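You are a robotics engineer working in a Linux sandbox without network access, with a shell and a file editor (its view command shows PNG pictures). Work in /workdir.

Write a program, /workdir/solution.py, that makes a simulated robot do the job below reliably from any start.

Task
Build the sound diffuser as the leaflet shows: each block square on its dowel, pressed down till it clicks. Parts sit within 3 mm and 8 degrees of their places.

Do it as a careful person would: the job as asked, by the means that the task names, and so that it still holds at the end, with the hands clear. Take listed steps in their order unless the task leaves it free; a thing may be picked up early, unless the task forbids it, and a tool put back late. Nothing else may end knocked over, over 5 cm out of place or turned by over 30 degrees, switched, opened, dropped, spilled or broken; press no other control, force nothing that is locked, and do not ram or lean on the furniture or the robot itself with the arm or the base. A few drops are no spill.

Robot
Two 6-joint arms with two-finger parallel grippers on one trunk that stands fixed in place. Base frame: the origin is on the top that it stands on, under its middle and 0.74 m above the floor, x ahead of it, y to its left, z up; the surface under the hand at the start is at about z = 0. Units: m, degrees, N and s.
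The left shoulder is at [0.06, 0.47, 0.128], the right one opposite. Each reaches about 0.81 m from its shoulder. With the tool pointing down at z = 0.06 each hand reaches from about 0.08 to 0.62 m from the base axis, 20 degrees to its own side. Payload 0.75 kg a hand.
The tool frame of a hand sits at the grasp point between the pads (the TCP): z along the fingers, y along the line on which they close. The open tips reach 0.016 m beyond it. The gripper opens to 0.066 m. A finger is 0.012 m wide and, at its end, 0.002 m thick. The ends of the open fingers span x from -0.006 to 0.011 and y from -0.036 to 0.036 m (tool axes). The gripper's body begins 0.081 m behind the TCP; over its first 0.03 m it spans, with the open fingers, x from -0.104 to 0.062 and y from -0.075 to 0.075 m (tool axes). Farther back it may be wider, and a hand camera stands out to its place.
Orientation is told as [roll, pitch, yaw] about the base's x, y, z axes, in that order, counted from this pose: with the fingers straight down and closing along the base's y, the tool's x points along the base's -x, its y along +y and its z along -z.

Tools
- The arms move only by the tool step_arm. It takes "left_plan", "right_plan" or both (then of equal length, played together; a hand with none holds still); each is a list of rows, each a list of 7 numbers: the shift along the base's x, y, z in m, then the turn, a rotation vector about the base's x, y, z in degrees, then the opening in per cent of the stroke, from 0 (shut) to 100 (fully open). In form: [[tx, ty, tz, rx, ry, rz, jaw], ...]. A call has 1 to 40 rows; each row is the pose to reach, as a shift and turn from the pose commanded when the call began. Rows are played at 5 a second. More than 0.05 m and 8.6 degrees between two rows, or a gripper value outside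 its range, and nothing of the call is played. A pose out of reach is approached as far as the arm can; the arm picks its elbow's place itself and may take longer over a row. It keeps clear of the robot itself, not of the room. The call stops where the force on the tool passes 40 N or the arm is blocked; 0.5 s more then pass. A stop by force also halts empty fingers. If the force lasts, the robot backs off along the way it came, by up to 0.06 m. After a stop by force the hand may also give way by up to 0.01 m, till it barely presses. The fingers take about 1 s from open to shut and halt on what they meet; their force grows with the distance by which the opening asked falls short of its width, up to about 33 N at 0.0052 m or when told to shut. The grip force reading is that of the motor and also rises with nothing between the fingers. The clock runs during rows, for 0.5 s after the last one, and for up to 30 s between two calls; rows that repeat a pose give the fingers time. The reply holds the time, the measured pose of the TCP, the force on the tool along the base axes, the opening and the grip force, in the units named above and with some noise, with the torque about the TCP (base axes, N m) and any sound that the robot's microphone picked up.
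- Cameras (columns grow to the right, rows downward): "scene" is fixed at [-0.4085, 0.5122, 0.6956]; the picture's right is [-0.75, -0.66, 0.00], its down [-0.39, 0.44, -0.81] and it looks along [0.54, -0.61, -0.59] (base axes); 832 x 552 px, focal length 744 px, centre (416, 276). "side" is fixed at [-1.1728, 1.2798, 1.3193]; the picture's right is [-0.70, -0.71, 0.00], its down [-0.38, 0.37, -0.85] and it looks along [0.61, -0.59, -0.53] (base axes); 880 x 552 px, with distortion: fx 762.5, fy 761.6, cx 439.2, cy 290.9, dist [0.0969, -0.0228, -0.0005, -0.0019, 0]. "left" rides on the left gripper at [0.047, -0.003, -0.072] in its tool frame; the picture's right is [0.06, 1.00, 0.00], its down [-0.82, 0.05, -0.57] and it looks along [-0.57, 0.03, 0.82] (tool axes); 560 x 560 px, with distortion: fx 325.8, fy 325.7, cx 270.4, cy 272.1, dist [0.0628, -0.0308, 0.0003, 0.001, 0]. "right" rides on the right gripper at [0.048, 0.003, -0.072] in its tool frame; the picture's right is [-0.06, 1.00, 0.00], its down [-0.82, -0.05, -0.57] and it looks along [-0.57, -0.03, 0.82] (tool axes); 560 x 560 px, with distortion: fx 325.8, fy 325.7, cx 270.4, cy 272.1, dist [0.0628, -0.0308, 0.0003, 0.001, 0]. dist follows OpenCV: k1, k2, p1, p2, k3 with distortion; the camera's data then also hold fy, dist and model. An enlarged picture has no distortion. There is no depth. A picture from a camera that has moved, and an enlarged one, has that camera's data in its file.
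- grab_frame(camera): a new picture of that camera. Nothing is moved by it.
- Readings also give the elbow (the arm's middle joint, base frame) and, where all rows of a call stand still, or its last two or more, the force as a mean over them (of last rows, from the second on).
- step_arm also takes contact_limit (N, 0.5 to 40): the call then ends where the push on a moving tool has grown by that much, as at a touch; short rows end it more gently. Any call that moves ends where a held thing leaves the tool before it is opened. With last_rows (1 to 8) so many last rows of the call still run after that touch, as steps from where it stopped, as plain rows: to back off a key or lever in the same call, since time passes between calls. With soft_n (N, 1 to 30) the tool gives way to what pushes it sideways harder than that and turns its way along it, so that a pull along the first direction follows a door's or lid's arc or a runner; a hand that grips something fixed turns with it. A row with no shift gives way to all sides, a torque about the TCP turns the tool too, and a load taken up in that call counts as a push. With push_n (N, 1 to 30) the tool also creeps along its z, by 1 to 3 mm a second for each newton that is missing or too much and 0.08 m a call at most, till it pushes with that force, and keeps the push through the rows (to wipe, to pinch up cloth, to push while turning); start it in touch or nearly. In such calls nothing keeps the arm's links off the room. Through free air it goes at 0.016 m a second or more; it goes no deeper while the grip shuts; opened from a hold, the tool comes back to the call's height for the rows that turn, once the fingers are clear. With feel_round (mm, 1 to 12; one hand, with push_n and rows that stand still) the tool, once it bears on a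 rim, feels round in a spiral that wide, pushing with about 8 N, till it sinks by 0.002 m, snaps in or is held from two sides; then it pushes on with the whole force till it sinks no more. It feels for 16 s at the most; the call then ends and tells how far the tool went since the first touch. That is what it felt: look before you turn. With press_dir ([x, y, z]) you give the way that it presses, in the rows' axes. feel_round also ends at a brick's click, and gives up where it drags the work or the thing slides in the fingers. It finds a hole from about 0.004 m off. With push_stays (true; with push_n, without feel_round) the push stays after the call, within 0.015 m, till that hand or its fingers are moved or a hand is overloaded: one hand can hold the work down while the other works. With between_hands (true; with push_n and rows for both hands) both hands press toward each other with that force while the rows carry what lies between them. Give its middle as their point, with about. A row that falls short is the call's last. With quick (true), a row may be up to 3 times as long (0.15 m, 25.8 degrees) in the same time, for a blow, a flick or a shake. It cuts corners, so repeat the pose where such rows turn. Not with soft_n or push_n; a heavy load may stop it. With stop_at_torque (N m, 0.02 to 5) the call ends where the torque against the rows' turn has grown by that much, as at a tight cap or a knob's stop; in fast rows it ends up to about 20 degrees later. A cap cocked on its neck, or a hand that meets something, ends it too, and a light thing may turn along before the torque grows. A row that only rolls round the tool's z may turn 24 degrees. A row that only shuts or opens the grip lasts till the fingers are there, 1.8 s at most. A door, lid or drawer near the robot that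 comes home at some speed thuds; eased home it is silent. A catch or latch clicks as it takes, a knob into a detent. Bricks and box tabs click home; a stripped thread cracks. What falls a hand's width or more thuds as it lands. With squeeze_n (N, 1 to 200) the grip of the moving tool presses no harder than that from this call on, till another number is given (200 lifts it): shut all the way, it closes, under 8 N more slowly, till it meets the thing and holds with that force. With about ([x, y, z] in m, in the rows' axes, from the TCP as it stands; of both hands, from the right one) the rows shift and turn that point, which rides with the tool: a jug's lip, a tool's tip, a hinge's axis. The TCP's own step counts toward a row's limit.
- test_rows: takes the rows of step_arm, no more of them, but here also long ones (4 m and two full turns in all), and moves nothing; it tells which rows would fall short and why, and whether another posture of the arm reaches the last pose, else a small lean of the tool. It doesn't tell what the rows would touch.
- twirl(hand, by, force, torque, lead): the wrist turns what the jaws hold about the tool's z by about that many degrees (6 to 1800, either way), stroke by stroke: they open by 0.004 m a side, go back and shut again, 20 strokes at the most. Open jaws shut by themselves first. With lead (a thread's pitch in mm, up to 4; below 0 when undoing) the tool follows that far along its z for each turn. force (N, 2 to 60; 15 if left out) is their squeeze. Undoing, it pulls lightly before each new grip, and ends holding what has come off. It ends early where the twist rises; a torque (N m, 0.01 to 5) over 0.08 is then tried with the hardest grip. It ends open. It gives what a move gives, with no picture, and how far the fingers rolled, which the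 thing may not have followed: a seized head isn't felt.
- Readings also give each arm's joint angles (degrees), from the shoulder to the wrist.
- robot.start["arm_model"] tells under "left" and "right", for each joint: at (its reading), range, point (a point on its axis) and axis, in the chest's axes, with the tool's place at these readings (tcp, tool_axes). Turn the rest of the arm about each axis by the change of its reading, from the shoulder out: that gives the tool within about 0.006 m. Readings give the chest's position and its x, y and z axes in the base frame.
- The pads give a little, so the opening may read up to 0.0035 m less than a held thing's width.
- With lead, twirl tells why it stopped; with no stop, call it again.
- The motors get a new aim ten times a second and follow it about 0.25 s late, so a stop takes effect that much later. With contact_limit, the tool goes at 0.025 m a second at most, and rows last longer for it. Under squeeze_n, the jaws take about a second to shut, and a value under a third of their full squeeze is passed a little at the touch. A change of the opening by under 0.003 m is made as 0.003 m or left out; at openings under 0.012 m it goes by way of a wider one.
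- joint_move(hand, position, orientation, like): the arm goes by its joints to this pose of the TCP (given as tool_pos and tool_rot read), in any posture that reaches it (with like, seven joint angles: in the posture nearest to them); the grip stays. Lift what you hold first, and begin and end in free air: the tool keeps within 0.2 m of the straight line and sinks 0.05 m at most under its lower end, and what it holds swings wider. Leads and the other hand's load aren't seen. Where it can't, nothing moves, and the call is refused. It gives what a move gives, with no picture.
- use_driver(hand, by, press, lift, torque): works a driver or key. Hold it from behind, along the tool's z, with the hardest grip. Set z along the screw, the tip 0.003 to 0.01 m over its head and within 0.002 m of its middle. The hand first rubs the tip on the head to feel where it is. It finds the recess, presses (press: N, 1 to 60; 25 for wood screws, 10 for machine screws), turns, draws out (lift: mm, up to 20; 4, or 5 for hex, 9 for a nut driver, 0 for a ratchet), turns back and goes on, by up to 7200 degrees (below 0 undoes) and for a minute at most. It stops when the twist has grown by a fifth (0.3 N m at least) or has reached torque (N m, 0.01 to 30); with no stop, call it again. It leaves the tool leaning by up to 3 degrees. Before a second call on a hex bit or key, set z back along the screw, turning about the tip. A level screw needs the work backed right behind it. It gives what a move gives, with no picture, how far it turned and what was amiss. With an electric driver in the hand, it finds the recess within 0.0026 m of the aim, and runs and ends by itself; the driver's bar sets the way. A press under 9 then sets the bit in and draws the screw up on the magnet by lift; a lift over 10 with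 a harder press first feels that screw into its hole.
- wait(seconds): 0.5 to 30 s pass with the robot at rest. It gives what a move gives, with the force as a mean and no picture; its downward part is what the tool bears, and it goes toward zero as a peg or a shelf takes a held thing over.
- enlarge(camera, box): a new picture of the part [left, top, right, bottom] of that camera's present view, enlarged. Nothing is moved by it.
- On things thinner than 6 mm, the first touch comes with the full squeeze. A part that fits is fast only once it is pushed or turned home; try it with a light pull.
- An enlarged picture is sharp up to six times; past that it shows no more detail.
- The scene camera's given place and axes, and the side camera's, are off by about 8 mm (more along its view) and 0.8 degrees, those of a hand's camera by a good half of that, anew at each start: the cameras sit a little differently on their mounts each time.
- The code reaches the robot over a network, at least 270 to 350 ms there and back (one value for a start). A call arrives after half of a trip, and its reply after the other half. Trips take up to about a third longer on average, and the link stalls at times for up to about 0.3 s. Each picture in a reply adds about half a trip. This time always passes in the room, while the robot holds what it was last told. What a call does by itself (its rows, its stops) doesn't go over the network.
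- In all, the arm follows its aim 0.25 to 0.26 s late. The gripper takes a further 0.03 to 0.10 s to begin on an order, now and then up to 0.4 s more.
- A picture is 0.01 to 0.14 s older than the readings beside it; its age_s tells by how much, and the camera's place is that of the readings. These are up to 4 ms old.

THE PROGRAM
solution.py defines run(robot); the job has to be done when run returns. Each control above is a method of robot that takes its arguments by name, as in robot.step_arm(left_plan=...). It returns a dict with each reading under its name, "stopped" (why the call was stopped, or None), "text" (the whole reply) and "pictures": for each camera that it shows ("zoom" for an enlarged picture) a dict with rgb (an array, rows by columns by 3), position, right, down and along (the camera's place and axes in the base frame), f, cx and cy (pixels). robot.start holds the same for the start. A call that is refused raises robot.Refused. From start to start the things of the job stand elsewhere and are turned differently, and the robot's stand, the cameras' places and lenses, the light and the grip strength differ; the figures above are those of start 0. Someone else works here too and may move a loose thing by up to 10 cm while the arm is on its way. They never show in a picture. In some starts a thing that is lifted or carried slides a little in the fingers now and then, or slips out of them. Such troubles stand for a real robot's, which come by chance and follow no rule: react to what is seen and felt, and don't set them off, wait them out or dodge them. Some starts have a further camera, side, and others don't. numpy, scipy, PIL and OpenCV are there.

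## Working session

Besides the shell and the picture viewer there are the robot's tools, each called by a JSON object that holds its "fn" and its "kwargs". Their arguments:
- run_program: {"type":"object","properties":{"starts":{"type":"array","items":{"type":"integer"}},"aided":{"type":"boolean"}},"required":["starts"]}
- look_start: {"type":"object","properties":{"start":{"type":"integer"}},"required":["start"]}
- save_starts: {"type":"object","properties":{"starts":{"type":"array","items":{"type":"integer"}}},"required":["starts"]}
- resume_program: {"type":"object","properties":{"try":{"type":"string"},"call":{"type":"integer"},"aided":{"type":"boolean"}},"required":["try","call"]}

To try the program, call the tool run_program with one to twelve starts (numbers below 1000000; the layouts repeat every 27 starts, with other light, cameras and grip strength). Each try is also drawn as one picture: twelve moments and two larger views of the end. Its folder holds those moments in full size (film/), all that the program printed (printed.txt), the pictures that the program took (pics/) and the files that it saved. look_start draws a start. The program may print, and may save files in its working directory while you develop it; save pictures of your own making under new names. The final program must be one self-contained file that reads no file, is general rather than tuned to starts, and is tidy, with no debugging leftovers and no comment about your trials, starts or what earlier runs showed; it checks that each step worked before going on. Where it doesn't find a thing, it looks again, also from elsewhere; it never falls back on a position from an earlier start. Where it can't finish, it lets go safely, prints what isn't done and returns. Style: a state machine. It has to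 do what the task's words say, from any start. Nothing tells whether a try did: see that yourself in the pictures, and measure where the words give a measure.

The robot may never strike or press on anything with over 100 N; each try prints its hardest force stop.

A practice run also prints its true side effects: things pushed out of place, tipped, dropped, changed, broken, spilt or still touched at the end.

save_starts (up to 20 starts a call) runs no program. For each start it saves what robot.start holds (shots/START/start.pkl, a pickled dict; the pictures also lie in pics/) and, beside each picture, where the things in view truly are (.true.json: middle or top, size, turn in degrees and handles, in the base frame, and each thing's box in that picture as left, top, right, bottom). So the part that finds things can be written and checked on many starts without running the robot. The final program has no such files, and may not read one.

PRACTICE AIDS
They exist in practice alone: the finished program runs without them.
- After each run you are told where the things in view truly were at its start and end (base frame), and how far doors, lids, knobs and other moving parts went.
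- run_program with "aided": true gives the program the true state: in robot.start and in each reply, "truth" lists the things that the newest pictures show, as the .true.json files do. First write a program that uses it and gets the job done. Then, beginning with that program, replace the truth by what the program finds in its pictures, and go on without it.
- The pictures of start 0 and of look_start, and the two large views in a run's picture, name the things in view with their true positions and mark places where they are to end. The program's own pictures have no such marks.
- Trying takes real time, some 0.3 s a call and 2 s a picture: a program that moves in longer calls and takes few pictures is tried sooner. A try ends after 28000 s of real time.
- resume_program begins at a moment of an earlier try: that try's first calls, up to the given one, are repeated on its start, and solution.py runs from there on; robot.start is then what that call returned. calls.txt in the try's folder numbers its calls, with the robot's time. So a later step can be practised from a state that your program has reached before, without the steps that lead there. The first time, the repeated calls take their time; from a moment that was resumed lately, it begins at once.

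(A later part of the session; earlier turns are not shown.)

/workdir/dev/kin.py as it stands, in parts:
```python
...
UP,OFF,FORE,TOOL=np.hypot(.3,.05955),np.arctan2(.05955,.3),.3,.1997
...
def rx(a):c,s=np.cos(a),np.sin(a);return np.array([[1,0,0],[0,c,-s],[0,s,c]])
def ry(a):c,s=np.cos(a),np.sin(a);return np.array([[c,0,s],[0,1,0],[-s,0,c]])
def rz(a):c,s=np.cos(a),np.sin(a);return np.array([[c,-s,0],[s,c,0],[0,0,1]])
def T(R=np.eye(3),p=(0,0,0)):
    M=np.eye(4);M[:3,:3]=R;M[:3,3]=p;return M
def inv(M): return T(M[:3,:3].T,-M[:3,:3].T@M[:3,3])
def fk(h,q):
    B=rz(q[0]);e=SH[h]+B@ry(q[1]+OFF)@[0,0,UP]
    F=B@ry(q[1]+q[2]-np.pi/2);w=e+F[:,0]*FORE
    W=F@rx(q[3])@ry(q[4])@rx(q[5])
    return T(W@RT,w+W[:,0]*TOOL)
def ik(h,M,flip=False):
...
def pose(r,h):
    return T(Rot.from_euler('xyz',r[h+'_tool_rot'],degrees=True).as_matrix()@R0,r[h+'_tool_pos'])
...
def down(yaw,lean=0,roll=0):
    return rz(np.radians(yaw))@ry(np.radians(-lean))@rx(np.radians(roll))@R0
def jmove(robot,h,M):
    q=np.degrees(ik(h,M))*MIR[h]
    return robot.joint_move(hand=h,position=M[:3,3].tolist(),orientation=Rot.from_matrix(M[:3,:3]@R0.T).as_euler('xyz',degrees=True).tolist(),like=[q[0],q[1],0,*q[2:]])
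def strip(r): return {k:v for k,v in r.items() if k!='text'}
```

View /workdir/m.png

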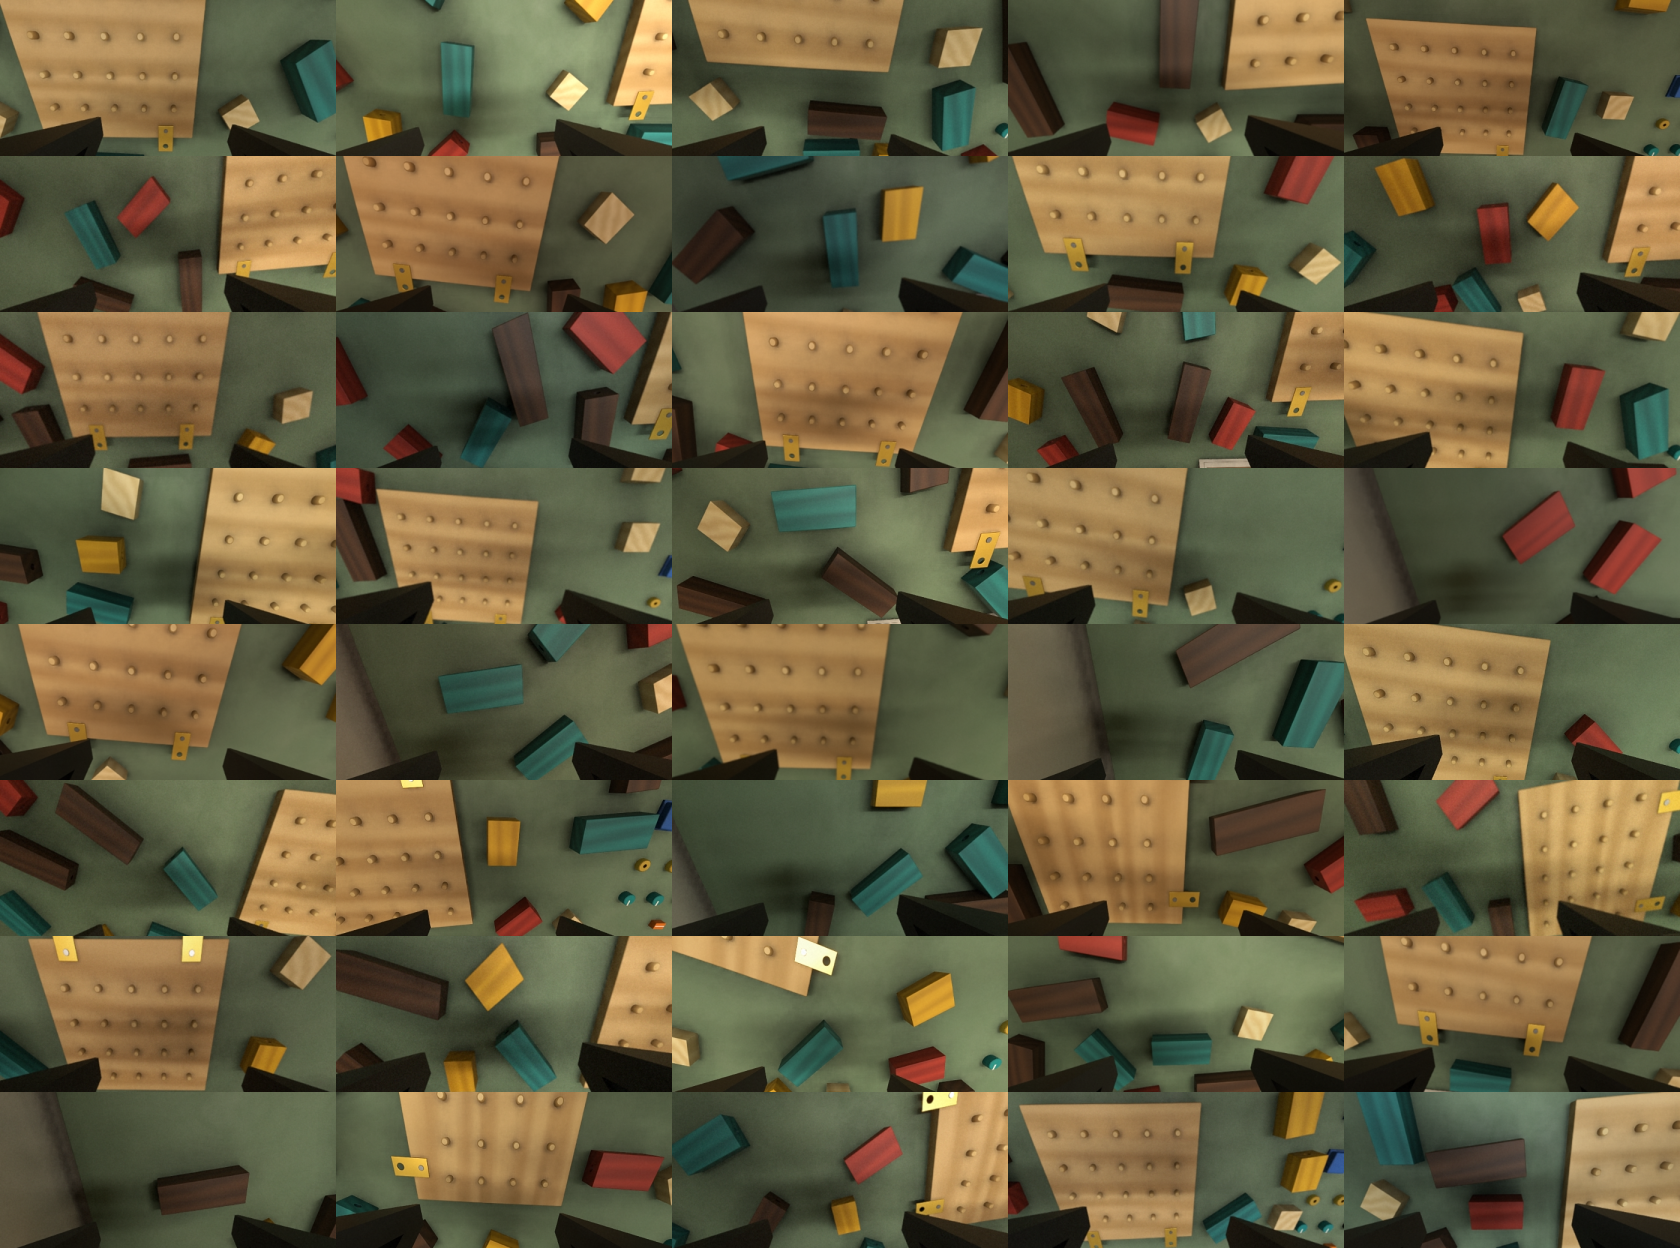

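```bash
cd /workdir; python3 -c "import matplotlib; print(matplotlib.__version__)"; python3 -c "import numba"; pip list 2>/dev/null | head -40; cat > dev/col.py <<'E'
import pickle,cv2,numpy as np,json
H=np.zeros((400,400));H2=np.zeros((400,400))
tabs=[]
for i in range(20):
    s=pickle.load(open(f'shots/{i}/start.pkl','rb'))
    for h in ('left','right'):
        im=cv2.GaussianBlur(s['pictures'][h]['rgb'][:200].astype('f4'),(0,0),1.0)
        L=np.log(im+4);a=L[...,0]-L[...,1];b=L[...,2]-L[...,1]
        m=(a<0.05)&(a>-.5)&(b<0)&(b>-.7)&(im[...,1]>45)
        t=np.array([np.median(a[m]),np.median(b[m])]);tabs.append([*t,np.median(im[...,1][m])])
        g=np.abs(cv2.Laplacian(L[...,1],-1))<.012
        for HH,k in((H,g&(im.max(2)>45)),(H2,g&(im.max(2)<=45))):
            HH+=np.histogram2d((b-t[1])[k],(a-t[0])[k],bins=400,range=[[-1.8,1],[-1.2,1.6]])[0]
print(np.round(tabs,2).tolist())
o=[]
for HH in(H,H2):
    v=cv2.applyColorMap(np.clip(np.log1p(HH)*35,0,255).astype('u1'),cv2.COLORMAP_JET);v=cv2.resize(v,None,fx=2,fy=2)
    for x in np.arange(-1,1.6,.25):
        p=int((x+1.2)/2.8*800);cv2.line(v,(p,0),(p,800),(128,128,128));cv2.putText(v,f'{x:.2f}',(p,12),0,.4,(255,255,255))
    for x in np.arange(-1.75,1,.25):
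        p=int((x+1.8)/2.8*800);cv2.line(v,(0,p),(800,p),(128,128,128));cv2.putText(v,f'{x:.2f}',(0,p),0,.4,(255,255,255))
    o.append(v)
cv2.imwrite('m.png',np.hstack(o))
E
python3 dev/col.py
```

```text
[[-0.10000000149011612, -0.2800000011920929, 95.36000061035156], [-0.09000000357627869, -0.28999999165534973, 117.43000030517578], [-0.09000000357627869, -0.30000001192092896, 79.37000274658203], [-0.09000000357627869, -0.3100000023841858, 77.98999786376953], [-0.03999999910593033, -0.33000001311302185, 77.79000091552734], [-0.07000000029802322, -0.3100000023841858, 82.36000061035156], [-0.019999999552965164, -0.3100000023841858, 81.20999908447266], [-0.10000000149011612, -0.2199999988079071, 71.9800033569336], [-0.10000000149011612, -0.30000001192092896, 98.2300033569336], [-0.05999999865889549, -0.30000001192092896, 75.33000183105469], [-0.05999999865889549, -0.28999999165534973, 86.7699966430664], [-0.15000000596046448, -0.23999999463558197, 75.0], [-0.05999999865889549, -0.30000001192092896, 100.41000366210938], [-0.07000000029802322, -0.3100000023841858, 85.18000030517578], [-0.09000000357627869, -0.30000001192092896, 94.9000015258789], [-0.11999999731779099, -0.30000001192092896, 84.19999694824219], [-0.07999999821186066, -0.2800000011920929, 99.19000244140625], [-0.07000000029802322, -0.3100000023841858, 93.87000274658203], [-0.11999999731779099, -0.2800000011920929, 104.2699966430664], [-0.07999999821186066, -0.2800000011920929, 77.01000213623047], [-0.05000000074505806, -0.3100000023841858, 92.83999633789062], [-0.029999999329447746, -0.3199999928474426, 79.72000122070312], [-0.07999999821186066, -0.3400000035762787, 89.86000061035156], [-0.09000000357627869, -0.30000001192092896, 84.8499984741211], [-0.11999999731779099, -0.30000001192092896, 108.36000061035156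], [-0.07999999821186066, -0.33000001311302185, 83.54000091552734], [-0.07000000029802322, -0.3100000023841858, 89.04000091552734], [-0.14000000059604645, -0.28999999165534973, 83.30999755859375], [-0.05000000074505806, -0.3400000035762787, 81.30999755859375], [-0.10999999940395355, -0.3400000035762787, 83.27999877929688], [-0.07000000029802322, -0.28999999165534973, 86.62999725341797], [-0.09000000357627869, -0.2800000011920929, 85.4800033569336], [-0.09000000357627869, -0.3199999928474426, 118.33000183105469], [-0.09000000357627869, -0.3199999928474426, 115.6500015258789], [-0.07999999821186066, -0.30000001192092896, 87.08999633789062], [-0.09000000357627869, -0.30000001192092896, 94.86000061035156], [-0.09000000357627869, -0.30000001192092896, 91.52999877929688], [-0.09000000357627869, -0.2800000011920929, 81.66000366210938], [-0.10999999940395355, -0.23000000417232513, 90.12000274658203], [-0.1599999964237213, -0.1899999976158142, 85.33000183105469]]Traceback (most recent call last):
  File "<string>", line 1, in <module>
    import matplotlib; print(matplotlib.__version__)
    ^^^^^^^^^^^^^^^^^
ModuleNotFoundError: No module named 'matplotlib'
Traceback (most recent call last):
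  File "<string>", line 1, in <module>
    import numba
ModuleNotFoundError: No module named 'numba'
```

View /workdir/m.png

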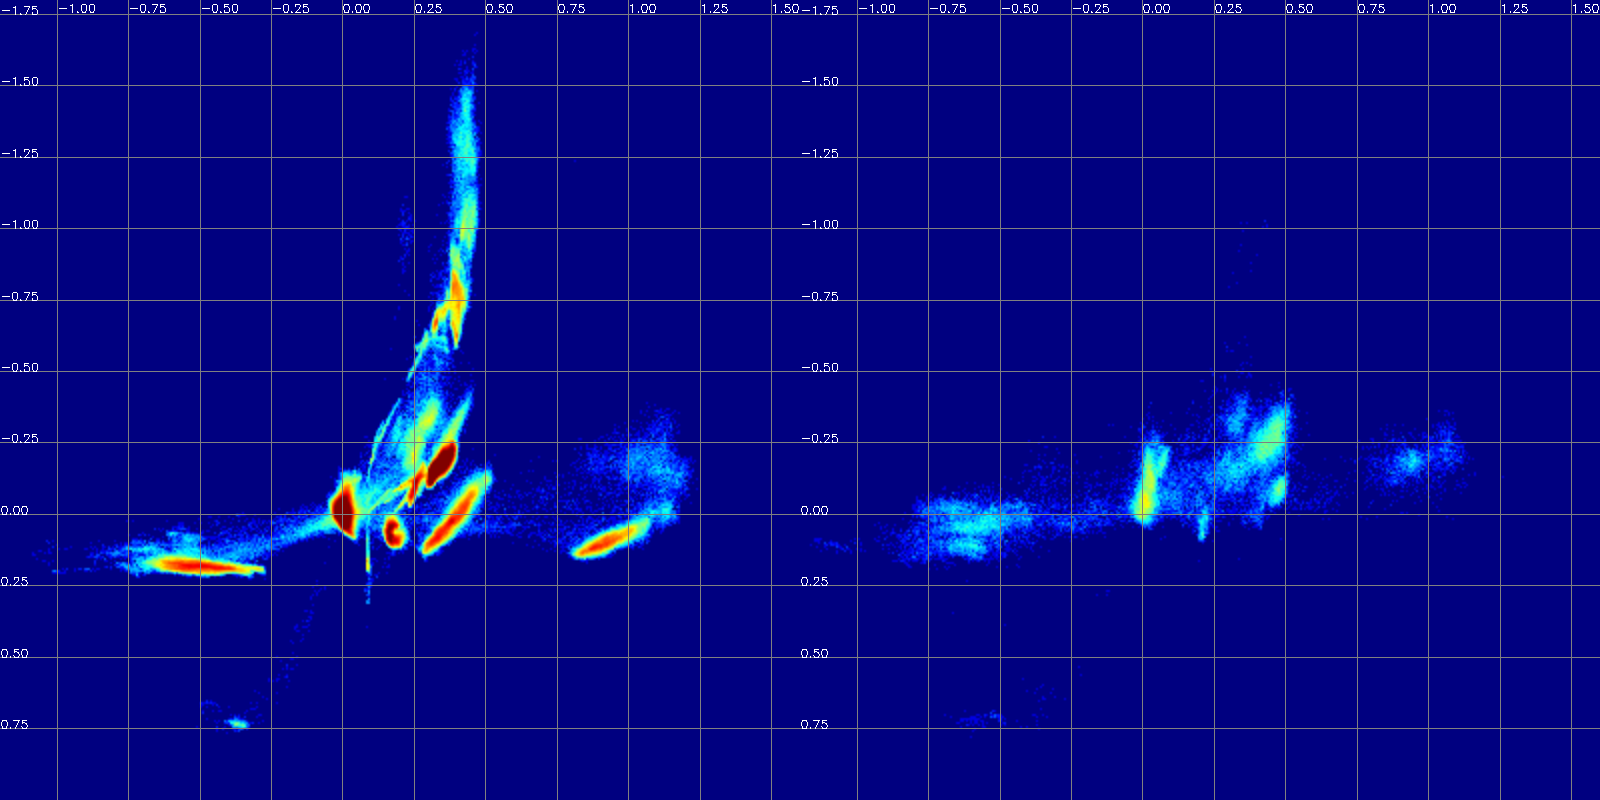

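```bash
cd /workdir; python3 - <<'E'
import pickle,cv2,numpy as np
ims=[]
def crop(i,h,x,y):
    s=pickle.load(open(f'shots/{i}/start.pkl','rb'))
    return cv2.resize(s['pictures'][h]['rgb'][y:y+100,x:x+140],None,fx=4,fy=4,interpolation=cv2.INTER_NEAREST)
ims=[crop(0,'left',200,100),crop(0,'left',420,80),crop(5,'left',200,100),crop(8,'left',0,60),crop(12,'right',420,160),crop(9,'left',400,100)]
m=np.vstack([np.hstack(ims[r*3:r*3+3]) for r in range(2)])
cv2.imwrite('m.png',m[...,::-1])
E
```

```text
(no output)
```

View /workdir/m.png

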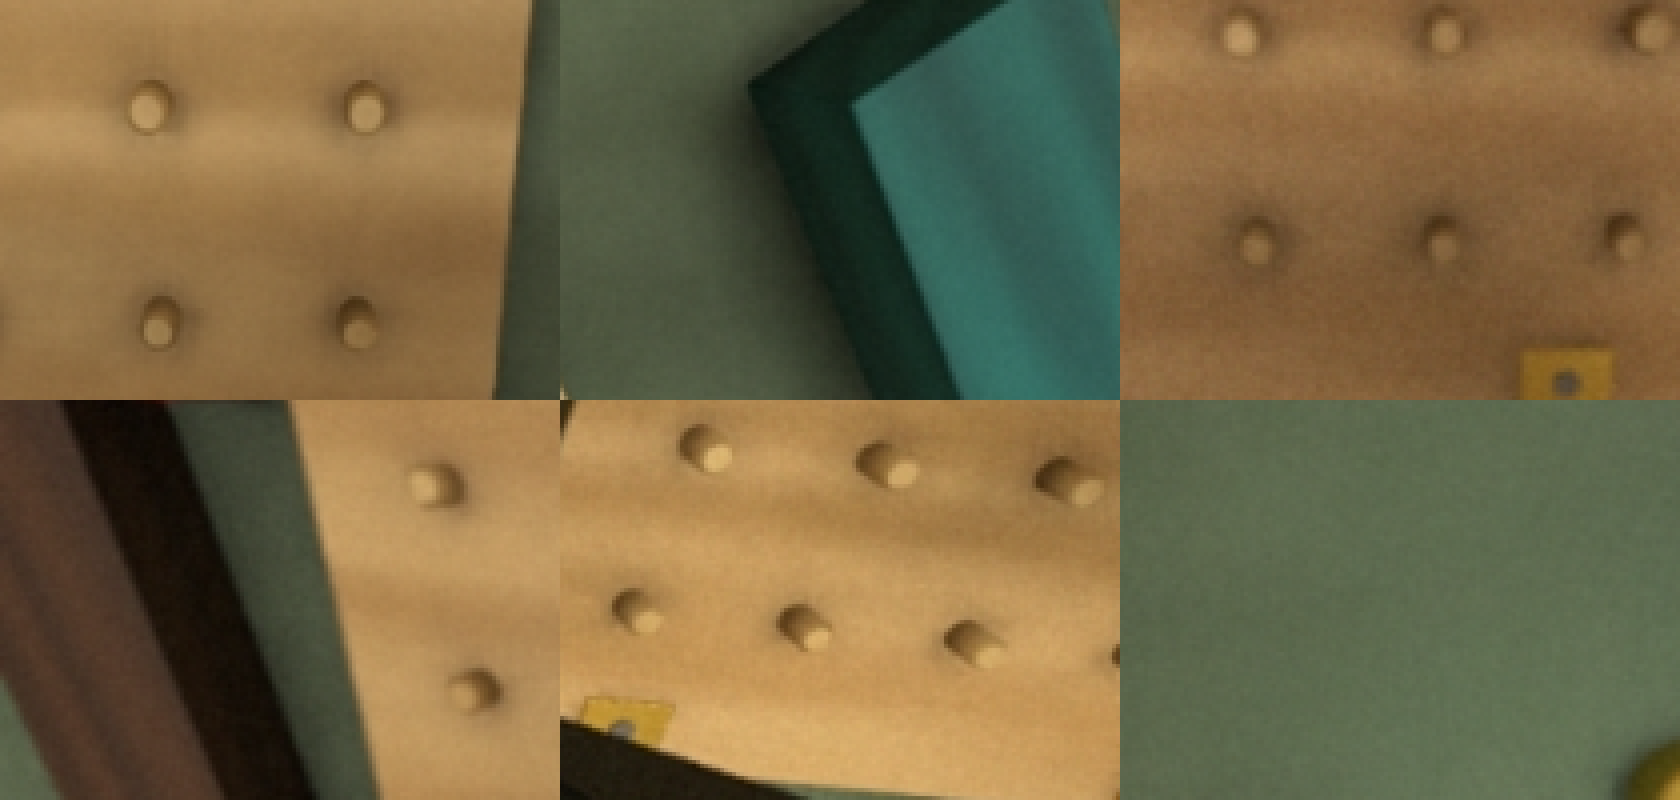

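```bash
cd /workdir; cat > dev/vis0.py <<'E'
from kin import *
def twist(d,c):
    R=Rot.from_rotvec(d[:3]).as_matrix();return T(R,c-R@c+d[3:])
def apply(M,P): return P@M[:3,:3].T+M[:3,3]
class View:
    def __init__(s,pic,white=None):
        s.rgb=pic['rgb'].astype('f4');s.f=np.array([pic['f'],pic.get('fy',pic['f'])]);s.c=np.array([pic['cx'],pic['cy']])+PIX
        s.dist=np.array(pic.get('dist',np.zeros(5)),float)
        R=np.array([pic['right'],pic['down'],pic['along']]).T
        s.pose=T(Rot.from_matrix(R).as_matrix(),pic['position'])
        im=cv2.GaussianBlur(s.rgb,(0,0),.9);L=np.log(im+4);a=L[...,0]-L[...,1];b=L[...,2]-L[...,1]
        m=(a<0.02)&(a>-.3)&(b<-.12)&(b>-.5)&(im[...,1]>45)
        s.white=np.array([np.median(a[m]),np.median(b[m]),np.median(im[...,1][m])])
        s.lab=s.classes(im)
    def classes(s,im):
        L=np.log(im+4);a=L[...,0]-L[...,1]-s.white[0];b=L[...,2]-L[...,1]-s.white[1];g=im[...,1]/s.white[2]
        return dict(teal=a<-.2,red=a>.68,yellow=(b<-.5)&(a>.15)&(a<.68),brown=(a>.24)&(a<.68)&(b>-.5)&(g<1),
            wood=(a>.13)&(a<.56)&(b<-.02)&(b>-.6)&(g>.42),table=(abs(a)<.11)&(b>-.3)&(b<.12))
    def project(s,P):
        Q=(P-s.pose[:3,3])@s.pose[:3,:3];z=np.maximum(Q[...,2],1e-3)
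        x=Q[...,0]/z;y=Q[...,1]/z;r=np.minimum(x*x+y*y,2.5);k1,k2,p1,p2=s.dist[:4];k=1+r*(k1+k2*r)
        return np.stack([x*k+2*p1*x*y+p2*(r+2*x*x),y*k+p1*(r+2*y*y)+2*p2*x*y],-1)*s.f+s.c
    def rays(s,uv):
        K=np.array([[s.f[0],0,s.c[0]],[0,s.f[1],s.c[1]],[0,0,1]])
        xy=cv2.undistortPoints(np.reshape(uv,(-1,1,2)).astype(float),K,s.dist)[:,0]
        return np.c_[xy,np.ones(len(xy))]@s.pose[:3,:3].T
    def onplane(s,uv,z):
        d=s.rays(uv);return s.pose[:3,3]+d*((z-s.pose[2,3])/np.minimum(d[:,2],-1e-3))[:,None]
PIX=-0.5
def box_edges(v,M,half,step=10):
    c=apply(inv(M),v.pose[:3,3]);out=[]
    for k in range(3):
        i,j=(k+1)%3,(k+2)%3
        for si in(-1,1):
            for sj in(-1,1):
                n=int(si*c[i]>half[i])+int(sj*c[j]>half[j])
                if not n: continue
                e=np.zeros((2,3));e[:,i]=si*half[i];e[:,j]=sj*half[j];e[:,k]=-half[k],half[k]
                l=np.linalg.norm(np.diff(v.project(apply(M,e)),axis=0));m=int(np.clip(l/step,1,40))
                t=(np.arange(m)+.75)/(m+.5)
                out.append(np.c_[e[0]+t[:,None]*(e[1]-e[0]),np.tile(np.eye(3)[k],(m,1)),np.full(m,n==1)])
    return np.vstack(out)
def measure(v,M,E,cls,R,along=3):
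    P=apply(M,E[:,:3]);u=v.project(P);d=v.project(P+E[:,3:6]@M[:3,:3].T*1e-3)-u;d/=np.linalg.norm(d,axis=1)[:,None]
    n=np.c_[-d[:,1],d[:,0]];inner=v.project(apply(M,E[:,:3]*.99)) if cls else v.project(apply(M,E[:,:3]+np.cross([0,0,1],E[:,3:6])*1e-3))
    n*=np.sign(((u-inner)*n).sum(1))[:,None]
    ok=(u>4).all(1)&(u<np.array(v.rgb.shape[1::-1])-5).all(1)
    if not ok.any(): return None
    E,u,d,n=E[ok],u[ok],d[ok],n[ok]
    s=np.arange(-R-3,R+3.01,.5);t=np.arange(-along,along+1)
    G=(u[:,None,None]+s[None,:,None,None]*n[:,None,None]+t[None,None,:,None]*d[:,None,None]).astype('f4').reshape(len(u),-1,2)
    p=cv2.remap(v.rgb,G,None,cv2.INTER_LINEAR,borderMode=cv2.BORDER_REPLICATE).reshape(len(u),len(s),len(t),3).mean(2)
    D=p[:,8:-4]-p[:,4:-8];g=np.linalg.norm(D,axis=2);ins,outs=p[:,1:-11],p[:,11:-1];s=s[6:-6]
    sc=g/(p[:,6:-6].mean(2)+25)
    if cls:
        mi,mo=v.classes(ins)[cls],v.classes(outs)
        sc=sc*mi*np.where(E[:,6:7]>0,np.where(mo['table'],1,.1),mo[cls])
        if cls=='wood': sc=sc*(outs.max(2)>.25*v.white[2])
    else: sc=sc*(D.sum(2)<0)*v.classes(ins)['wood']*v.classes(outs)['wood']
    pk=(g[:,1:-1]>=g[:,:-2])&(g[:,1:-1]>g[:,2:])
    off=s[1:-1]+.25*(g[:,:-2]-g[:,2:])/np.minimum(g[:,:-2]-2*g[:,1:-1]+g[:,2:],-1e-6)
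    w=np.clip((sc[:,1:-1]-.04)/.2,0,1)*pk
    k=np.argsort(-w,axis=1)[:,:3];w=np.take_along_axis(w,k,1);off=np.take_along_axis(off,k,1)
    ok=w[:,0]>0
    return dict(E=E[ok],n=n[ok],at=(off+(u*n).sum(1)[:,None])[ok],w=w[ok],sg=np.take_along_axis(np.sign(D.sum(2))[:,1:-1],k,1)[ok])
def resid(v,M,m,sig):
    P=apply(M,m['E'][:,:3]);u=v.project(P);r=m['at']-(u*m['n']).sum(1)[:,None]
    w=m['w']*np.exp(-.5*(r/sig)**2);W=w.sum(1);r=(w*r).sum(1)/(W+1e-12)
    g=np.stack([((v.project(P+e*1e-5)-u)*m['n']).sum(1)/1e-5 for e in np.eye(3)],1)
    return P,g,r,W/(W+.15)*m['w'].max(1)
def dowel_edges(dims):
    a=np.arange(8)*np.pi/4;out=[]
    for i in range(4):
        for j in range(5):
            out.append(np.c_[dims['p']*(j-2)+dims['r']*np.cos(a),dims['y0']-dims['p']*i+dims['r']*np.sin(a),np.full(8,dims['h']),-np.sin(a),np.cos(a),0*a,0*a+1])
    return np.vstack(out)
def fit_cam(v,M,dims,ranges=(30,14,6,3,3),dowels=True):
    for R in ranges:
        half=np.array([.11,dims['d']/2,dims['t']/2])
        ms=[measure(v,M,box_edges(v,M,half),'wood',R)]
        if R<=3 and dowels: ms.append(measure(v,M,dowel_edges(dims),None,R,1))
        ms=[m for m in ms if m]
        for sig in np.geomspace(R/1.5,max(.7,R/6),6):
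            P,g,r,w=map(np.concatenate,zip(*[resid(v,M,m,sig) for m in ms]))
            c=v.pose[:3,3];J=-np.c_[np.cross(P-c,g),g]
            H=J.T@(J*w[:,None])/sig**2+np.diag([1/.1**2]*3+[1/.02**2]*3)
            v.pose=twist(np.linalg.solve(H,J.T@(w*r)/sig**2),c)@v.pose
    return ms,np.sqrt((w*r*r).sum()/w.sum()),w.sum(),H
def draw(v,items,sc=2):
    im=cv2.resize(v.rgb,None,fx=sc,fy=sc,interpolation=cv2.INTER_CUBIC).clip(0,255).astype('u1')
    for M,E in items:
        for u in v.project(apply(M,E[:,:3])):
            if abs(u).max()<5000: cv2.circle(im,tuple(int(x) for x in ((u+.5)*sc-.5)*16),16,(255,0,255),-1,cv2.LINE_AA,4)
    return im[...,::-1]
def coarse(v,M,dims):
    half=np.array([.11,dims['d']/2,dims['t']/2]);P=apply(M,np.array([[x,y,z] for x in(-1,1) for y in(-1,1) for z in(-1,1)])*half)
    k=4;sc=cv2.resize(v.lab['wood'].astype('f4')-v.lab['table'],None,fx=1/k,fy=1/k,interpolation=cv2.INTER_AREA)
    best=None;C=v.pose.copy()
    for a in np.radians(np.arange(-8,8.1,2)):
        for b in np.radians(np.arange(-8,8.1,2)):
            for c in np.radians([-4,0,4]):
                v.pose=C@T(rx(a)@ry(b)@rz(c));m=np.zeros(sc.shape,'u1')
                cv2.fillConvexPoly(m,cv2.convexHull((v.project(P)/k).astype('i4')),1);x=(m*sc).sum()
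                if best is None or x>best[0]: best=x,v.pose
    v.pose=best[1]
E
cat > dev/a1.py <<'E'
from vis0 import *
board,log=pickle.load(open('../runs/004_start0/cal.pkl','rb'))
dims=dict(d=.19,t=.024,p=.04,r=.003,y0=.055,h=.027)
M=T(rz(np.radians(board['yaw'])),[board['centre'][0]-.014,board['centre'][1],dims['t']/2])
ims=[]
for h,_,r,pic in log[:4]:
    v=View(pic);coarse(v,M,dims);ms,rms,n,H=fit_cam(v,M,dims,dowels=False);print(rms,n)
    ims.append(draw(v,[(M,box_edges(v,M,np.array([.11,dims['d']/2,dims['t']/2]))),(M,dowel_edges(dims))],1.5))
cv2.imwrite('../m.png',np.hstack(ims[:2]))
E
cd dev; time python3 a1.py
```

```text
0.7346353841580843 62.265817937879206
0.8524786086784448 84.02833440154161
0.5281314329692596 54.68708928062686
0.4928723163155364 54.928002518439364
real	0m0.913s
user	0m0.832s
sys	0m0.199s
```

View /workdir/m.png

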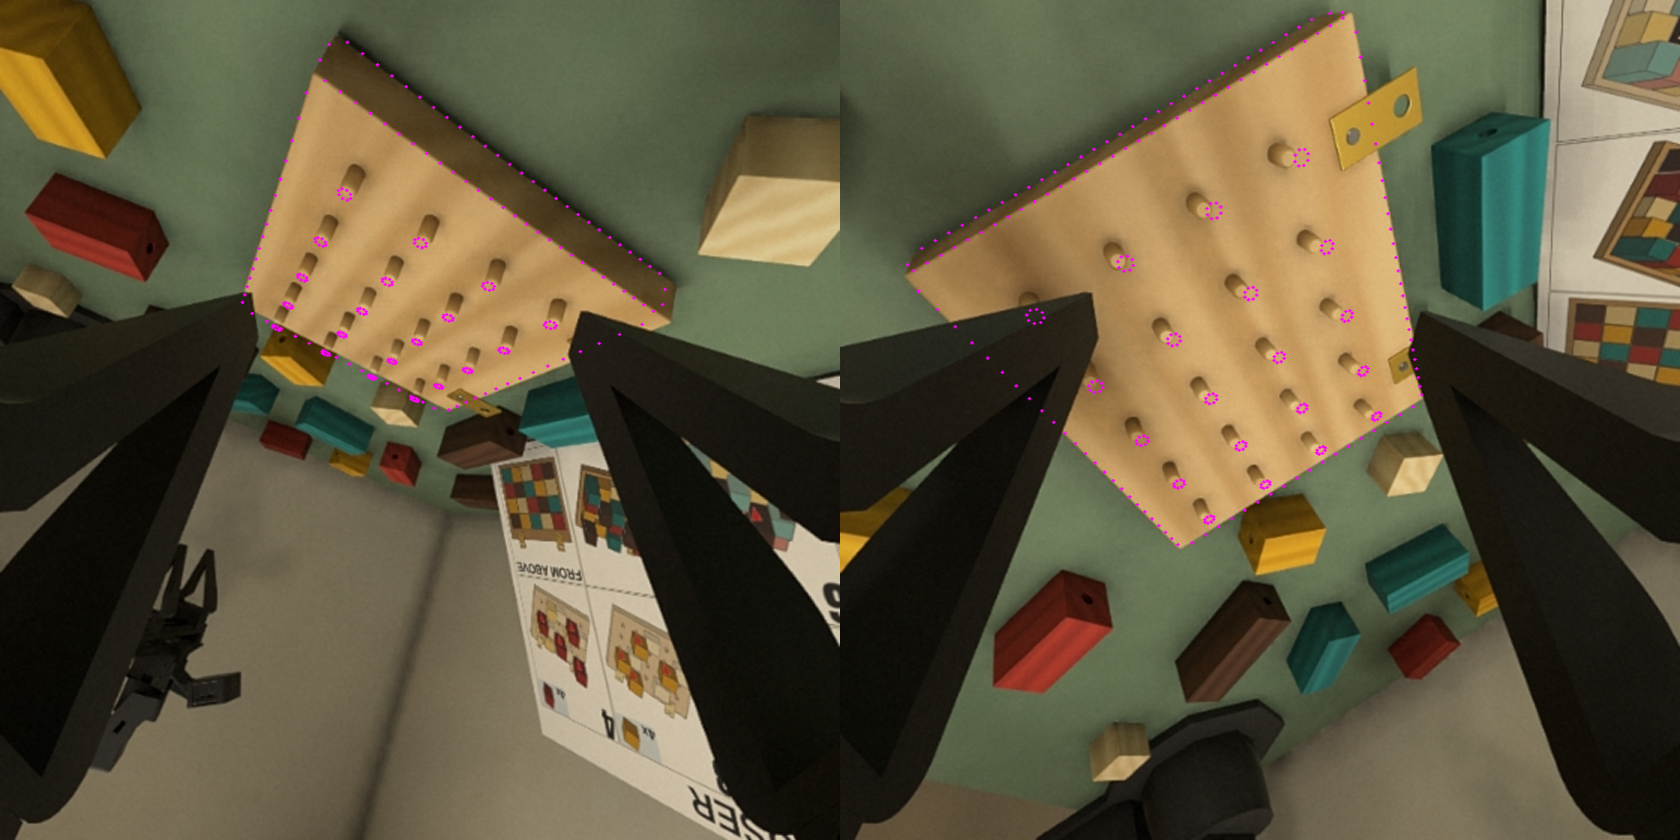

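```bash
cd /workdir/dev; cat > a2.py <<'E'
import vis0
from vis0 import *
board,log=pickle.load(open('../runs/004_start0/cal.pkl','rb'))
dims=dict(d=.195,t=.025,p=.04,r=.003,y0=.0525,h=.0265)
def MM(): return T(rz(np.radians(board['yaw'])),[board['centre'][0]-.0115,board['centre'][1],dims['t']/2])
vs=[]
for h,_,r,pic in log[::2]:
    v=View(pic);coarse(v,MM(),dims);fit_cam(v,MM(),dims,dowels=False);vs.append(v)
def ev(dow):
    o=[]
    for v in vs:
        C=v.pose.copy();o.append(fit_cam(v,MM(),dims,(5,3),dow)[1:3]);v.pose=C
    return np.round([np.median([x[0] for x in o]),np.mean([x[1] for x in o])],3)
for k,vals,dow in(('d',np.arange(.192,.2,.001),0),('t',np.arange(.022,.028,.001),0),('y0',np.arange(.048,.056,.001),1),('h',np.arange(.024,.029,.0005),1),('r',np.arange(.0024,.004,.0002),1),('p',[.0395,.04,.0405],1)):
    res=[]
    for x in vals: dims[k]=x;res.append(ev(dow))
    res=np.array(res);dims[k]=vals[np.argmax(res[:,1])];print(k,np.round(vals,4).tolist(),res.T.tolist())
    for v in vs: fit_cam(v,MM(),dims,(5,3),k in'hrp')
for p in(-.5,0,.5,1):
    for v in vs: v.c+=p
    print(p-.5,ev(1))
    for v in vs: v.c-=p
print(dims)
E
time python3 a2.py
```

```text
d [0.192, 0.193, 0.194, 0.195, 0.196, 0.197, 0.198, 0.199, 0.2] [[0.463, 0.382, 0.31, 0.215, 0.119, 0.242, 0.353, 0.424, 0.42], [63.048, 64.939, 67.068, 67.632, 68.088, 67.947, 67.146, 64.914, 61.947]]
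t [0.022, 0.023, 0.024, 0.025, 0.026, 0.027, 0.028] [[0.109, 0.101, 0.105, 0.119, 0.11, 0.108, 0.11], [69.003, 69.014, 68.576, 68.122, 67.795, 67.454, 66.907]]
y0 [0.048, 0.049, 0.05, 0.051, 0.052, 0.053, 0.054, 0.055] [[0.308, 0.423, 0.567, 0.587, 0.588, 0.602, 0.578, 0.47], [80.318, 91.392, 109.68, 134.473, 145.444, 133.938, 108.856, 90.009]]
h [0.024, 0.0245, 0.025, 0.0255, 0.026, 0.0265, 0.027, 0.0275, 0.028, 0.0285, 0.029] [[0.338, 0.329, 0.369, 0.438, 0.518, 0.588, 0.599, 0.581, 0.574, 0.577, 0.522], [169.283, 168.48, 165.799, 161.537, 154.929, 145.44, 132.706, 121.012, 113.394, 106.014, 99.986]]
r [0.0024, 0.0026, 0.0028, 0.003, 0.0032, 0.0034, 0.0036, 0.0038, 0.004] [[0.401, 0.256, 0.202, 0.338, 0.488, 0.654, 0.733, 0.737, 0.717], [167.09, 170.622, 171.241, 169.369, 164.136, 154.317, 141.434, 128.157, 117.786]]
p [0.0395, 0.04, 0.0405] [[0.576, 0.204, 0.524], [149.409, 171.23, 157.839]]
-1.0 [  0.209 171.02 ]
-0.5 [  0.203 171.269]
0.0 [  0.207 170.962]
0.5 [  0.221 170.875]
{'d': np.float64(0.196), 't': np.float64(0.023), 'p': 0.04, 'r': np.float64(0.0028), 'y0': np.float64(0.052000000000000005), 'h': np.float64(0.024)}
real	0m13.155s
user	0m13.069s
sys	0m0.279s
```

```bash
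cd /workdir/dev; sed -i 's/^dims=.*/dims=dict(d=.196,t=.023,p=.04,r=.0028,y0=.052,h=.0245)/; s/-.0115/-.011/' a2.py; python3 - <<'E'
s=open('a2.py').read()
i=s.index('for k,vals');j=s.index(':\n    res=[]')
s=s[:i]+"for k,vals,dow in(('t',np.arange(.021,.0241,.0005),0),('h',np.arange(.0235,.026,.0005),1),('y0',[.0515,.052,.0525],1),('r',[.0026,.0027,.0028,.0029],1))"+s[j:]
s=s.replace("np.argmax(res[:,1])","np.argmin(res[:,0])")
open('a2.py','w').write(s)
E
python3 a2.py
```

```text
t [0.021, 0.0215, 0.022, 0.0225, 0.023, 0.0235, 0.024] [[0.121, 0.118, 0.111, 0.1, 0.101, 0.112, 0.125], [68.642, 68.893, 69.035, 69.111, 69.165, 69.107, 68.966]]
h [0.0235, 0.024, 0.0245, 0.025, 0.0255] [[0.223, 0.199, 0.224, 0.301, 0.398], [171.371, 171.079, 169.353, 165.934, 160.958]]
y0 [0.0515, 0.052, 0.0525] [[0.257, 0.198, 0.26], [169.871, 170.98, 169.713]]
r [0.0026, 0.0027, 0.0028, 0.0029] [[0.257, 0.209, 0.199, 0.25], [170.185, 170.698, 170.851, 170.417]]
-1.0 [  0.203 170.905]
-0.5 [  0.198 171.072]
0.0 [  0.2 170.9]
0.5 [  0.216 170.385]
{'d': 0.196, 't': np.float64(0.022500000000000003), 'p': 0.04, 'r': 0.0028, 'y0': 0.052, 'h': np.float64(0.024)}
```

```bash
cd /workdir/dev
cat > a3.py <<'E'
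from vis0 import *
dims=dict(d=.196,t=.022,p=.04,r=.00275,y0=.052,h=.024)
for st in (0,4):
    board,log=pickle.load(open(f'../runs/004_start{st}/cal.pkl','rb'))
    M=T(rz(np.radians(board['yaw'])),[board['centre'][0]-.011,board['centre'][1],.011])
    out=[]
    for h,Mc,r,pic in log:
        v=View(pic);C0=v.pose.copy();coarse(v,M,dims);ms,rms,n,H=fit_cam(v,M,dims)
        out.append(dict(h=h,cmd=Mc,r={k:x for k,x in r.items() if k not in('pictures','truth')},C0=C0,C=v.pose,rms=rms,n=n,H=H,M=M))
    pickle.dump(out,open(f'pnp{st}.pkl','wb'))
E
python3 a3.py; cat > a4.py <<'E'
from vis0 import *
from scipy.optimize import least_squares
np.set_printoptions(precision=2,suppress=True,linewidth=170)
def lg(M): return np.r_[Rot.from_matrix(M[:3,:3]).as_rotvec(),M[:3,3]]
def ex(d): return T(Rot.from_rotvec(d[:3]).as_matrix(),d[3:])
U=np.array([57.3]*3+[1000]*3)
def grav(q):
    e=UP*np.sin(q[1]+OFF);el=np.pi/2-q[1]-q[2];f=np.cos(el)
    F=ry(-el);W=F@rx(q[3])@ry(q[4]);W2=W@rx(q[5]);c=W2@[.09,0,.015];g=np.array([0,0,-1.]);m=.9
    tw=np.cross(c,g*m);fx=F[:,0]
    t2=(m*(.3*f+c[0])+.9*.17*f);t1=t2+(m+.9)*e+.8*e*.6
    return 9.81*np.array([0,t1,t2,tw@fx,tw@W[:,1],tw@W[:,0]])
if __name__=='__main__':
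  for st in(0,4):
    D=pickle.load(open(f'pnp{st}.pkl','rb'))
    for h in('left','right'):
        L=[d for d in D if d['h']==h and d['rms']<.35 and d['n']>90]
        for d in L:
            d['P']=pose(d['r'],h);d['q']=ik(h,d['P']);d['X']=inv(d['P'])@d['C0'];d['g']=grav(d['q'])
        raw=np.array([lg(inv(d['P'])@d['C']@inv(d['X']))*U for d in L]);print(st,h,len(L),'raw mean',raw.mean(0),'sd',raw.std(0))
        def res(x,mode):
            o=[]
            for d in L:
                q=d['q']+x[:6]+(x[12:18]*d['g'] if mode>0 else 0)+(x[18:24]*np.sign(d['g']) if mode>1 else 0)
                o.append(lg(inv(ex(x[24:30]*(mode>2))@fk(h,q))@d['C']@inv(ex(x[6:12])@d['X']))*U)
            return np.array(o)
        for mode in range(4):
            s=least_squares(lambda x:np.r_[(res(x,mode)*[3,3,3,1,1,1]).ravel(),x*np.r_[[20]*6,[50]*3,[150]*3,[10]*6,[50]*6,[100]*6]],np.zeros(30),loss='soft_l1')
            print(' ',mode,'sd',res(s.x,mode).std(0),'off',s.x[:6]*57.3,'cam',s.x[6:12]*U)
            if mode: print('     k',s.x[12:18]*57.3,'bl',s.x[18:24]*57.3,'base',s.x[24:]*U)
E
python3 a4.py
```

```text
0 left 22 raw mean [ 0.66 -0.57  1.97  0.48 -3.18 -5.84] sd [1.54 2.12 0.87 1.73 1.85 2.35]
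  0 sd [0.14 0.12 0.16 0.65 0.76 0.49] off [ 0.98 -0.4   0.75 -2.96 -0.64  3.09] cam [-0.24 -0.15  0.33  0.35 -2.44 -4.68]
  1 sd [0.15 0.14 0.11 0.52 0.55 0.38] off [ 1.02 -0.7   1.13 -3.08 -0.53  3.08] cam [-0.29 -0.18  0.35  0.08 -2.31 -3.71]
     k [ 0.    0.03 -0.1   0.68  0.01 -0.24] bl [0. 0. 0. 0. 0. 0.] base [0. 0. 0. 0. 0. 0.]
  2 sd [0.15 0.14 0.11 0.52 0.55 0.38] off [ 1.02 -0.6   1.01 -3.09 -0.53  3.08] cam [-0.29 -0.18  0.35  0.08 -2.31 -3.73]
     k [-0.    0.02 -0.1   0.75 -0.01  0.68] bl [ 0.   -0.09  0.15 -0.02  0.   -0.04] base [0. 0. 0. 0. 0. 0.]
  3 sd [0.07 0.09 0.03 0.39 0.27 0.23] off [ 0.84 -0.05  0.15 -2.93 -0.36  2.92] cam [-0.24 -0.12  0.34  0.15 -2.24 -4.95]
     k [ 0.   -0.01 -0.05  0.08  0.3   0.72] bl [-0.   -0.01  0.02 -0.01  0.01 -0.  ] base [ 0.06  0.1   0.06 -0.89  2.18 -2.3 ]
0 right 19 raw mean [-1.24 -0.28 -1.52  0.45  5.18  2.25] sd [0.66 1.02 0.35 1.69 2.64 1.9 ]
  0 sd [0.12 0.09 0.06 0.36 0.4  0.24] off [-0.8  -0.08  0.56  1.41  0.1  -2.11] cam [-0.54 -0.02 -0.28 -0.97  4.69  0.01]
  1 sd [0.1  0.1  0.03 0.34 0.41 0.24] off [-0.8  -0.07  0.46  1.4   0.15 -2.1 ] cam [-0.53 -0.04 -0.28 -1.09  4.69  0.47]
     k [ 0.   -0.    0.01  0.28  0.33  0.86] bl [0. 0. 0. 0. 0. 0.] base [0. 0. 0. 0. 0. 0.]
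  2 sd [0.11 0.1  0.03 0.33 0.39 0.24] off [-0.8  -0.06  0.4   1.41  0.13 -2.08] cam [-0.52 -0.04 -0.27 -1.09  4.68  0.48]
     k [ 0.   -0.    0.01  0.37  0.32  0.22] bl [ 0.   -0.01  0.06 -0.03  0.02  0.03] base [0. 0. 0. 0. 0. 0.]
  3 sd [0.11 0.09 0.03 0.28 0.39 0.24] off [-0.65 -0.06  0.32  1.37  0.15 -1.96] cam [-0.54 -0.02 -0.26 -1.08  4.74  0.11]
     k [ 0.   -0.01 -0.    0.17  0.29  0.3 ] bl [-0.   -0.01  0.05 -0.01  0.02  0.04] base [-0.1   0.08 -0.01  0.68 -1.14 -1.  ]
4 left 21 raw mean [-0.12  0.23  1.34  3.94 -0.79  2.87] sd [0.8  1.31 0.51 2.38 1.66 1.07]
  0 sd [0.13 0.17 0.05 0.49 0.5  0.61] off [-0.54  0.36 -0.12  1.7  -0.29  0.63] cam [ 0.1  -0.26  0.1   3.52 -1.83  0.15]
  1 sd [0.12 0.14 0.04 0.47 0.47 0.26] off [-0.54  0.74 -0.22  1.67 -0.21  0.6 ] cam [ 0.11 -0.32  0.1   3.45 -1.81  0.5 ]
     k [ 0.   -0.05 -0.    0.29  0.52  0.83] bl [0. 0. 0. 0. 0. 0.] base [0. 0. 0. 0. 0. 0.]
  2 sd [0.12 0.15 0.04 0.44 0.46 0.26] off [-0.54  0.64 -0.21  1.66 -0.21  0.6 ] cam [ 0.11 -0.32  0.1   3.45 -1.81  0.52]
     k [ 0.   -0.05 -0.    0.4   0.59  0.57] bl [-0.    0.1  -0.03 -0.03 -0.01  0.01] base [0. 0. 0. 0. 0. 0.]
  3 sd [0.07 0.11 0.03 0.34 0.3  0.23] off [-0.54 -0.15  0.35  1.61 -0.23  0.59] cam [ 0.09 -0.31  0.09  3.49 -1.89  0.17]
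     k [ 0.   -0.02 -0.05  0.52  0.41  0.81] bl [ 0.   -0.02  0.06 -0.03 -0.01  0.  ] base [ 0.24  0.21 -0.05  0.79 -0.76 -2.56]
4 right 22 raw mean [ 0.5   1.21 -0.35 -4.32 -0.57 10.22] sd [1.06 1.56 0.66 1.73 1.69 2.07]
  0 sd [0.18 0.1  0.13 0.27 0.29 0.33] off [ 1.03  0.59 -0.26 -2.56 -0.26  1.  ] cam [-0.04  0.1   0.15 -4.24  0.05  5.78]
  1 sd [0.17 0.11 0.1  0.23 0.32 0.31] off [ 1.03  0.39 -0.99 -2.52 -0.2   0.99] cam [-0.04  0.07  0.16 -4.39  0.04  6.48]
     k [-0.    0.02  0.16  0.41  0.18 -0.33] bl [0. 0. 0. 0. 0. 0.] base [0. 0. 0. 0. 0. 0.]
  2 sd [0.17 0.11 0.09 0.24 0.32 0.31] off [ 1.03  0.33 -0.87 -2.52 -0.17  0.99] cam [-0.04  0.07  0.16 -4.38  0.04  6.48]
     k [0.   0.02 0.16 0.37 0.17 0.38] bl [ 0.    0.05 -0.13  0.01 -0.03 -0.03] base [0. 0. 0. 0. 0. 0.]
  3 sd [0.07 0.06 0.04 0.22 0.29 0.2 ] off [ 0.63  0.28 -0.67 -2.4   0.07  0.66] cam [-0.05  0.07  0.1  -4.23 -0.24  5.34]
     k [-0.    0.01  0.06  0.25  0.1   0.52] bl [-0.    0.04 -0.1  -0.01  0.01 -0.01] base [-0.15 -0.04 -0.04 -2.57  1.57 -3.66]
```

```bash
cd /workdir/dev
cat > a5.py <<'E'
from a4 import *
D=pickle.load(open('pnp0.pkl','rb'))
prev=None
for i,d in enumerate(D[22:36]):
    q=ik(d['h'],pose(d['r'],d['h']));qc=ik(d['h'],d['cmd'])
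    if prev is not None and i%2: print((q-qc)*57.3,np.sign(q-prev),(pose(d['r'],d['h'])-d['cmd'])[:3,3]*1e3,grav(q)[1:3],d['r'][d['h']+'_wrist_force'])
    prev=q
E
python3 a5.py
cat > p2.py <<'E'
def run(robot):
    np.set_printoptions(precision=2,suppress=True,linewidth=170)
    h='right';cmd=T(down(60,15),[.33,-.05,.14]);r=jmove(robot,h,cmd);log=[]
    def rep(tag):
        M=pose(r,h);log.append((tag,cmd.copy(),strip(r)))
    def step(ds,tag,**kw):
        nonlocal r,cmd
        rows=[[*(np.array(d[:3])*1e-3).tolist(),*(list(d[3:])or[0,0,0]),58] for d in ds]
        r=robot.step_arm(right_plan=rows,**kw);cmd=T(Rot.from_rotvec(rows[-1][3:6],degrees=True).as_matrix()@cmd[:3,:3],cmd[:3,3]+rows[-1][:3]);rep(tag)
    rep('start')
    r=robot.wait(seconds=1);rep('wait1')
    r=robot.wait(seconds=4);rep('wait4')
    for ax in range(3):
        for s in [1]*6+[-1]*10+[1]*4:
            step([np.eye(3)[ax]*s],f'{"xyz"[ax]}{s}')
    for ax in range(3):
        for s in [.5]*3+[-.5]*6+[.5]*3:
            step([np.r_[0,0,0,np.eye(3)[ax]*s].tolist()],f'r{"xyz"[ax]}{s}')
    for k in range(8): step([[0,0,-5],[0,0,-10]],'down10')
    for k in range(3): step([[0,0,20]],'up20')
    pickle.dump(log,open('log.pkl','wb'))
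E
cat kin.py p2.py > ../solution.py
```

```text
[ 0.29  1.89 -0.15 -0.27  0.43 -0.22] [-1. -1.  1.  1. -1.  1.] [ -1.98   0.89 -16.13] [7.82 4.26] [3.2, 3.9, -0.2]
[-0.12  1.77  0.07  0.    0.24 -0.26] [ 1. -1.  1. -1. -1.  1.] [  1.46   1.67 -14.19] [7.32 4.32] [1.1, 4.4, 1.3]
[ 0.17  1.42  1.13 -0.16 -0.19 -0.55] [-1. -1. -1.  1.  1.  1.] [ -1.7   -0.57 -18.98] [8.01 4.41] [2.3, 1.8, -1.1]
[-0.1   0.56  0.92  0.19  0.06  0.26] [ 1.  1. -1. -1.  1. -1.] [ -0.37  -2.53 -10.51] [8.64 4.22] [-1.6, -4.5, -0.8]
[-0.25  0.49  1.06 -0.03 -0.09  0.29] [ 1.  1. -1. -1.  1. -1.] [ 1.31 -2.46 -9.47] [8.58 4.17] [-2.3, -5.0, -2.1]
[0.25 0.44 0.42 0.06 0.06 0.25] [-1.  1.  1. -1. -1. -1.] [-2.72  0.43 -6.67] [8.68 4.35] [-1.4, -1.0, 0.8]
[ 0.38  1.05  0.2  -0.42  0.24  0.18] [-1. -1.  1.  1. -1.  1.] [-1.86  0.39 -9.42] [4.94 4.5 ] [2.3, 3.0, 0.3]
```

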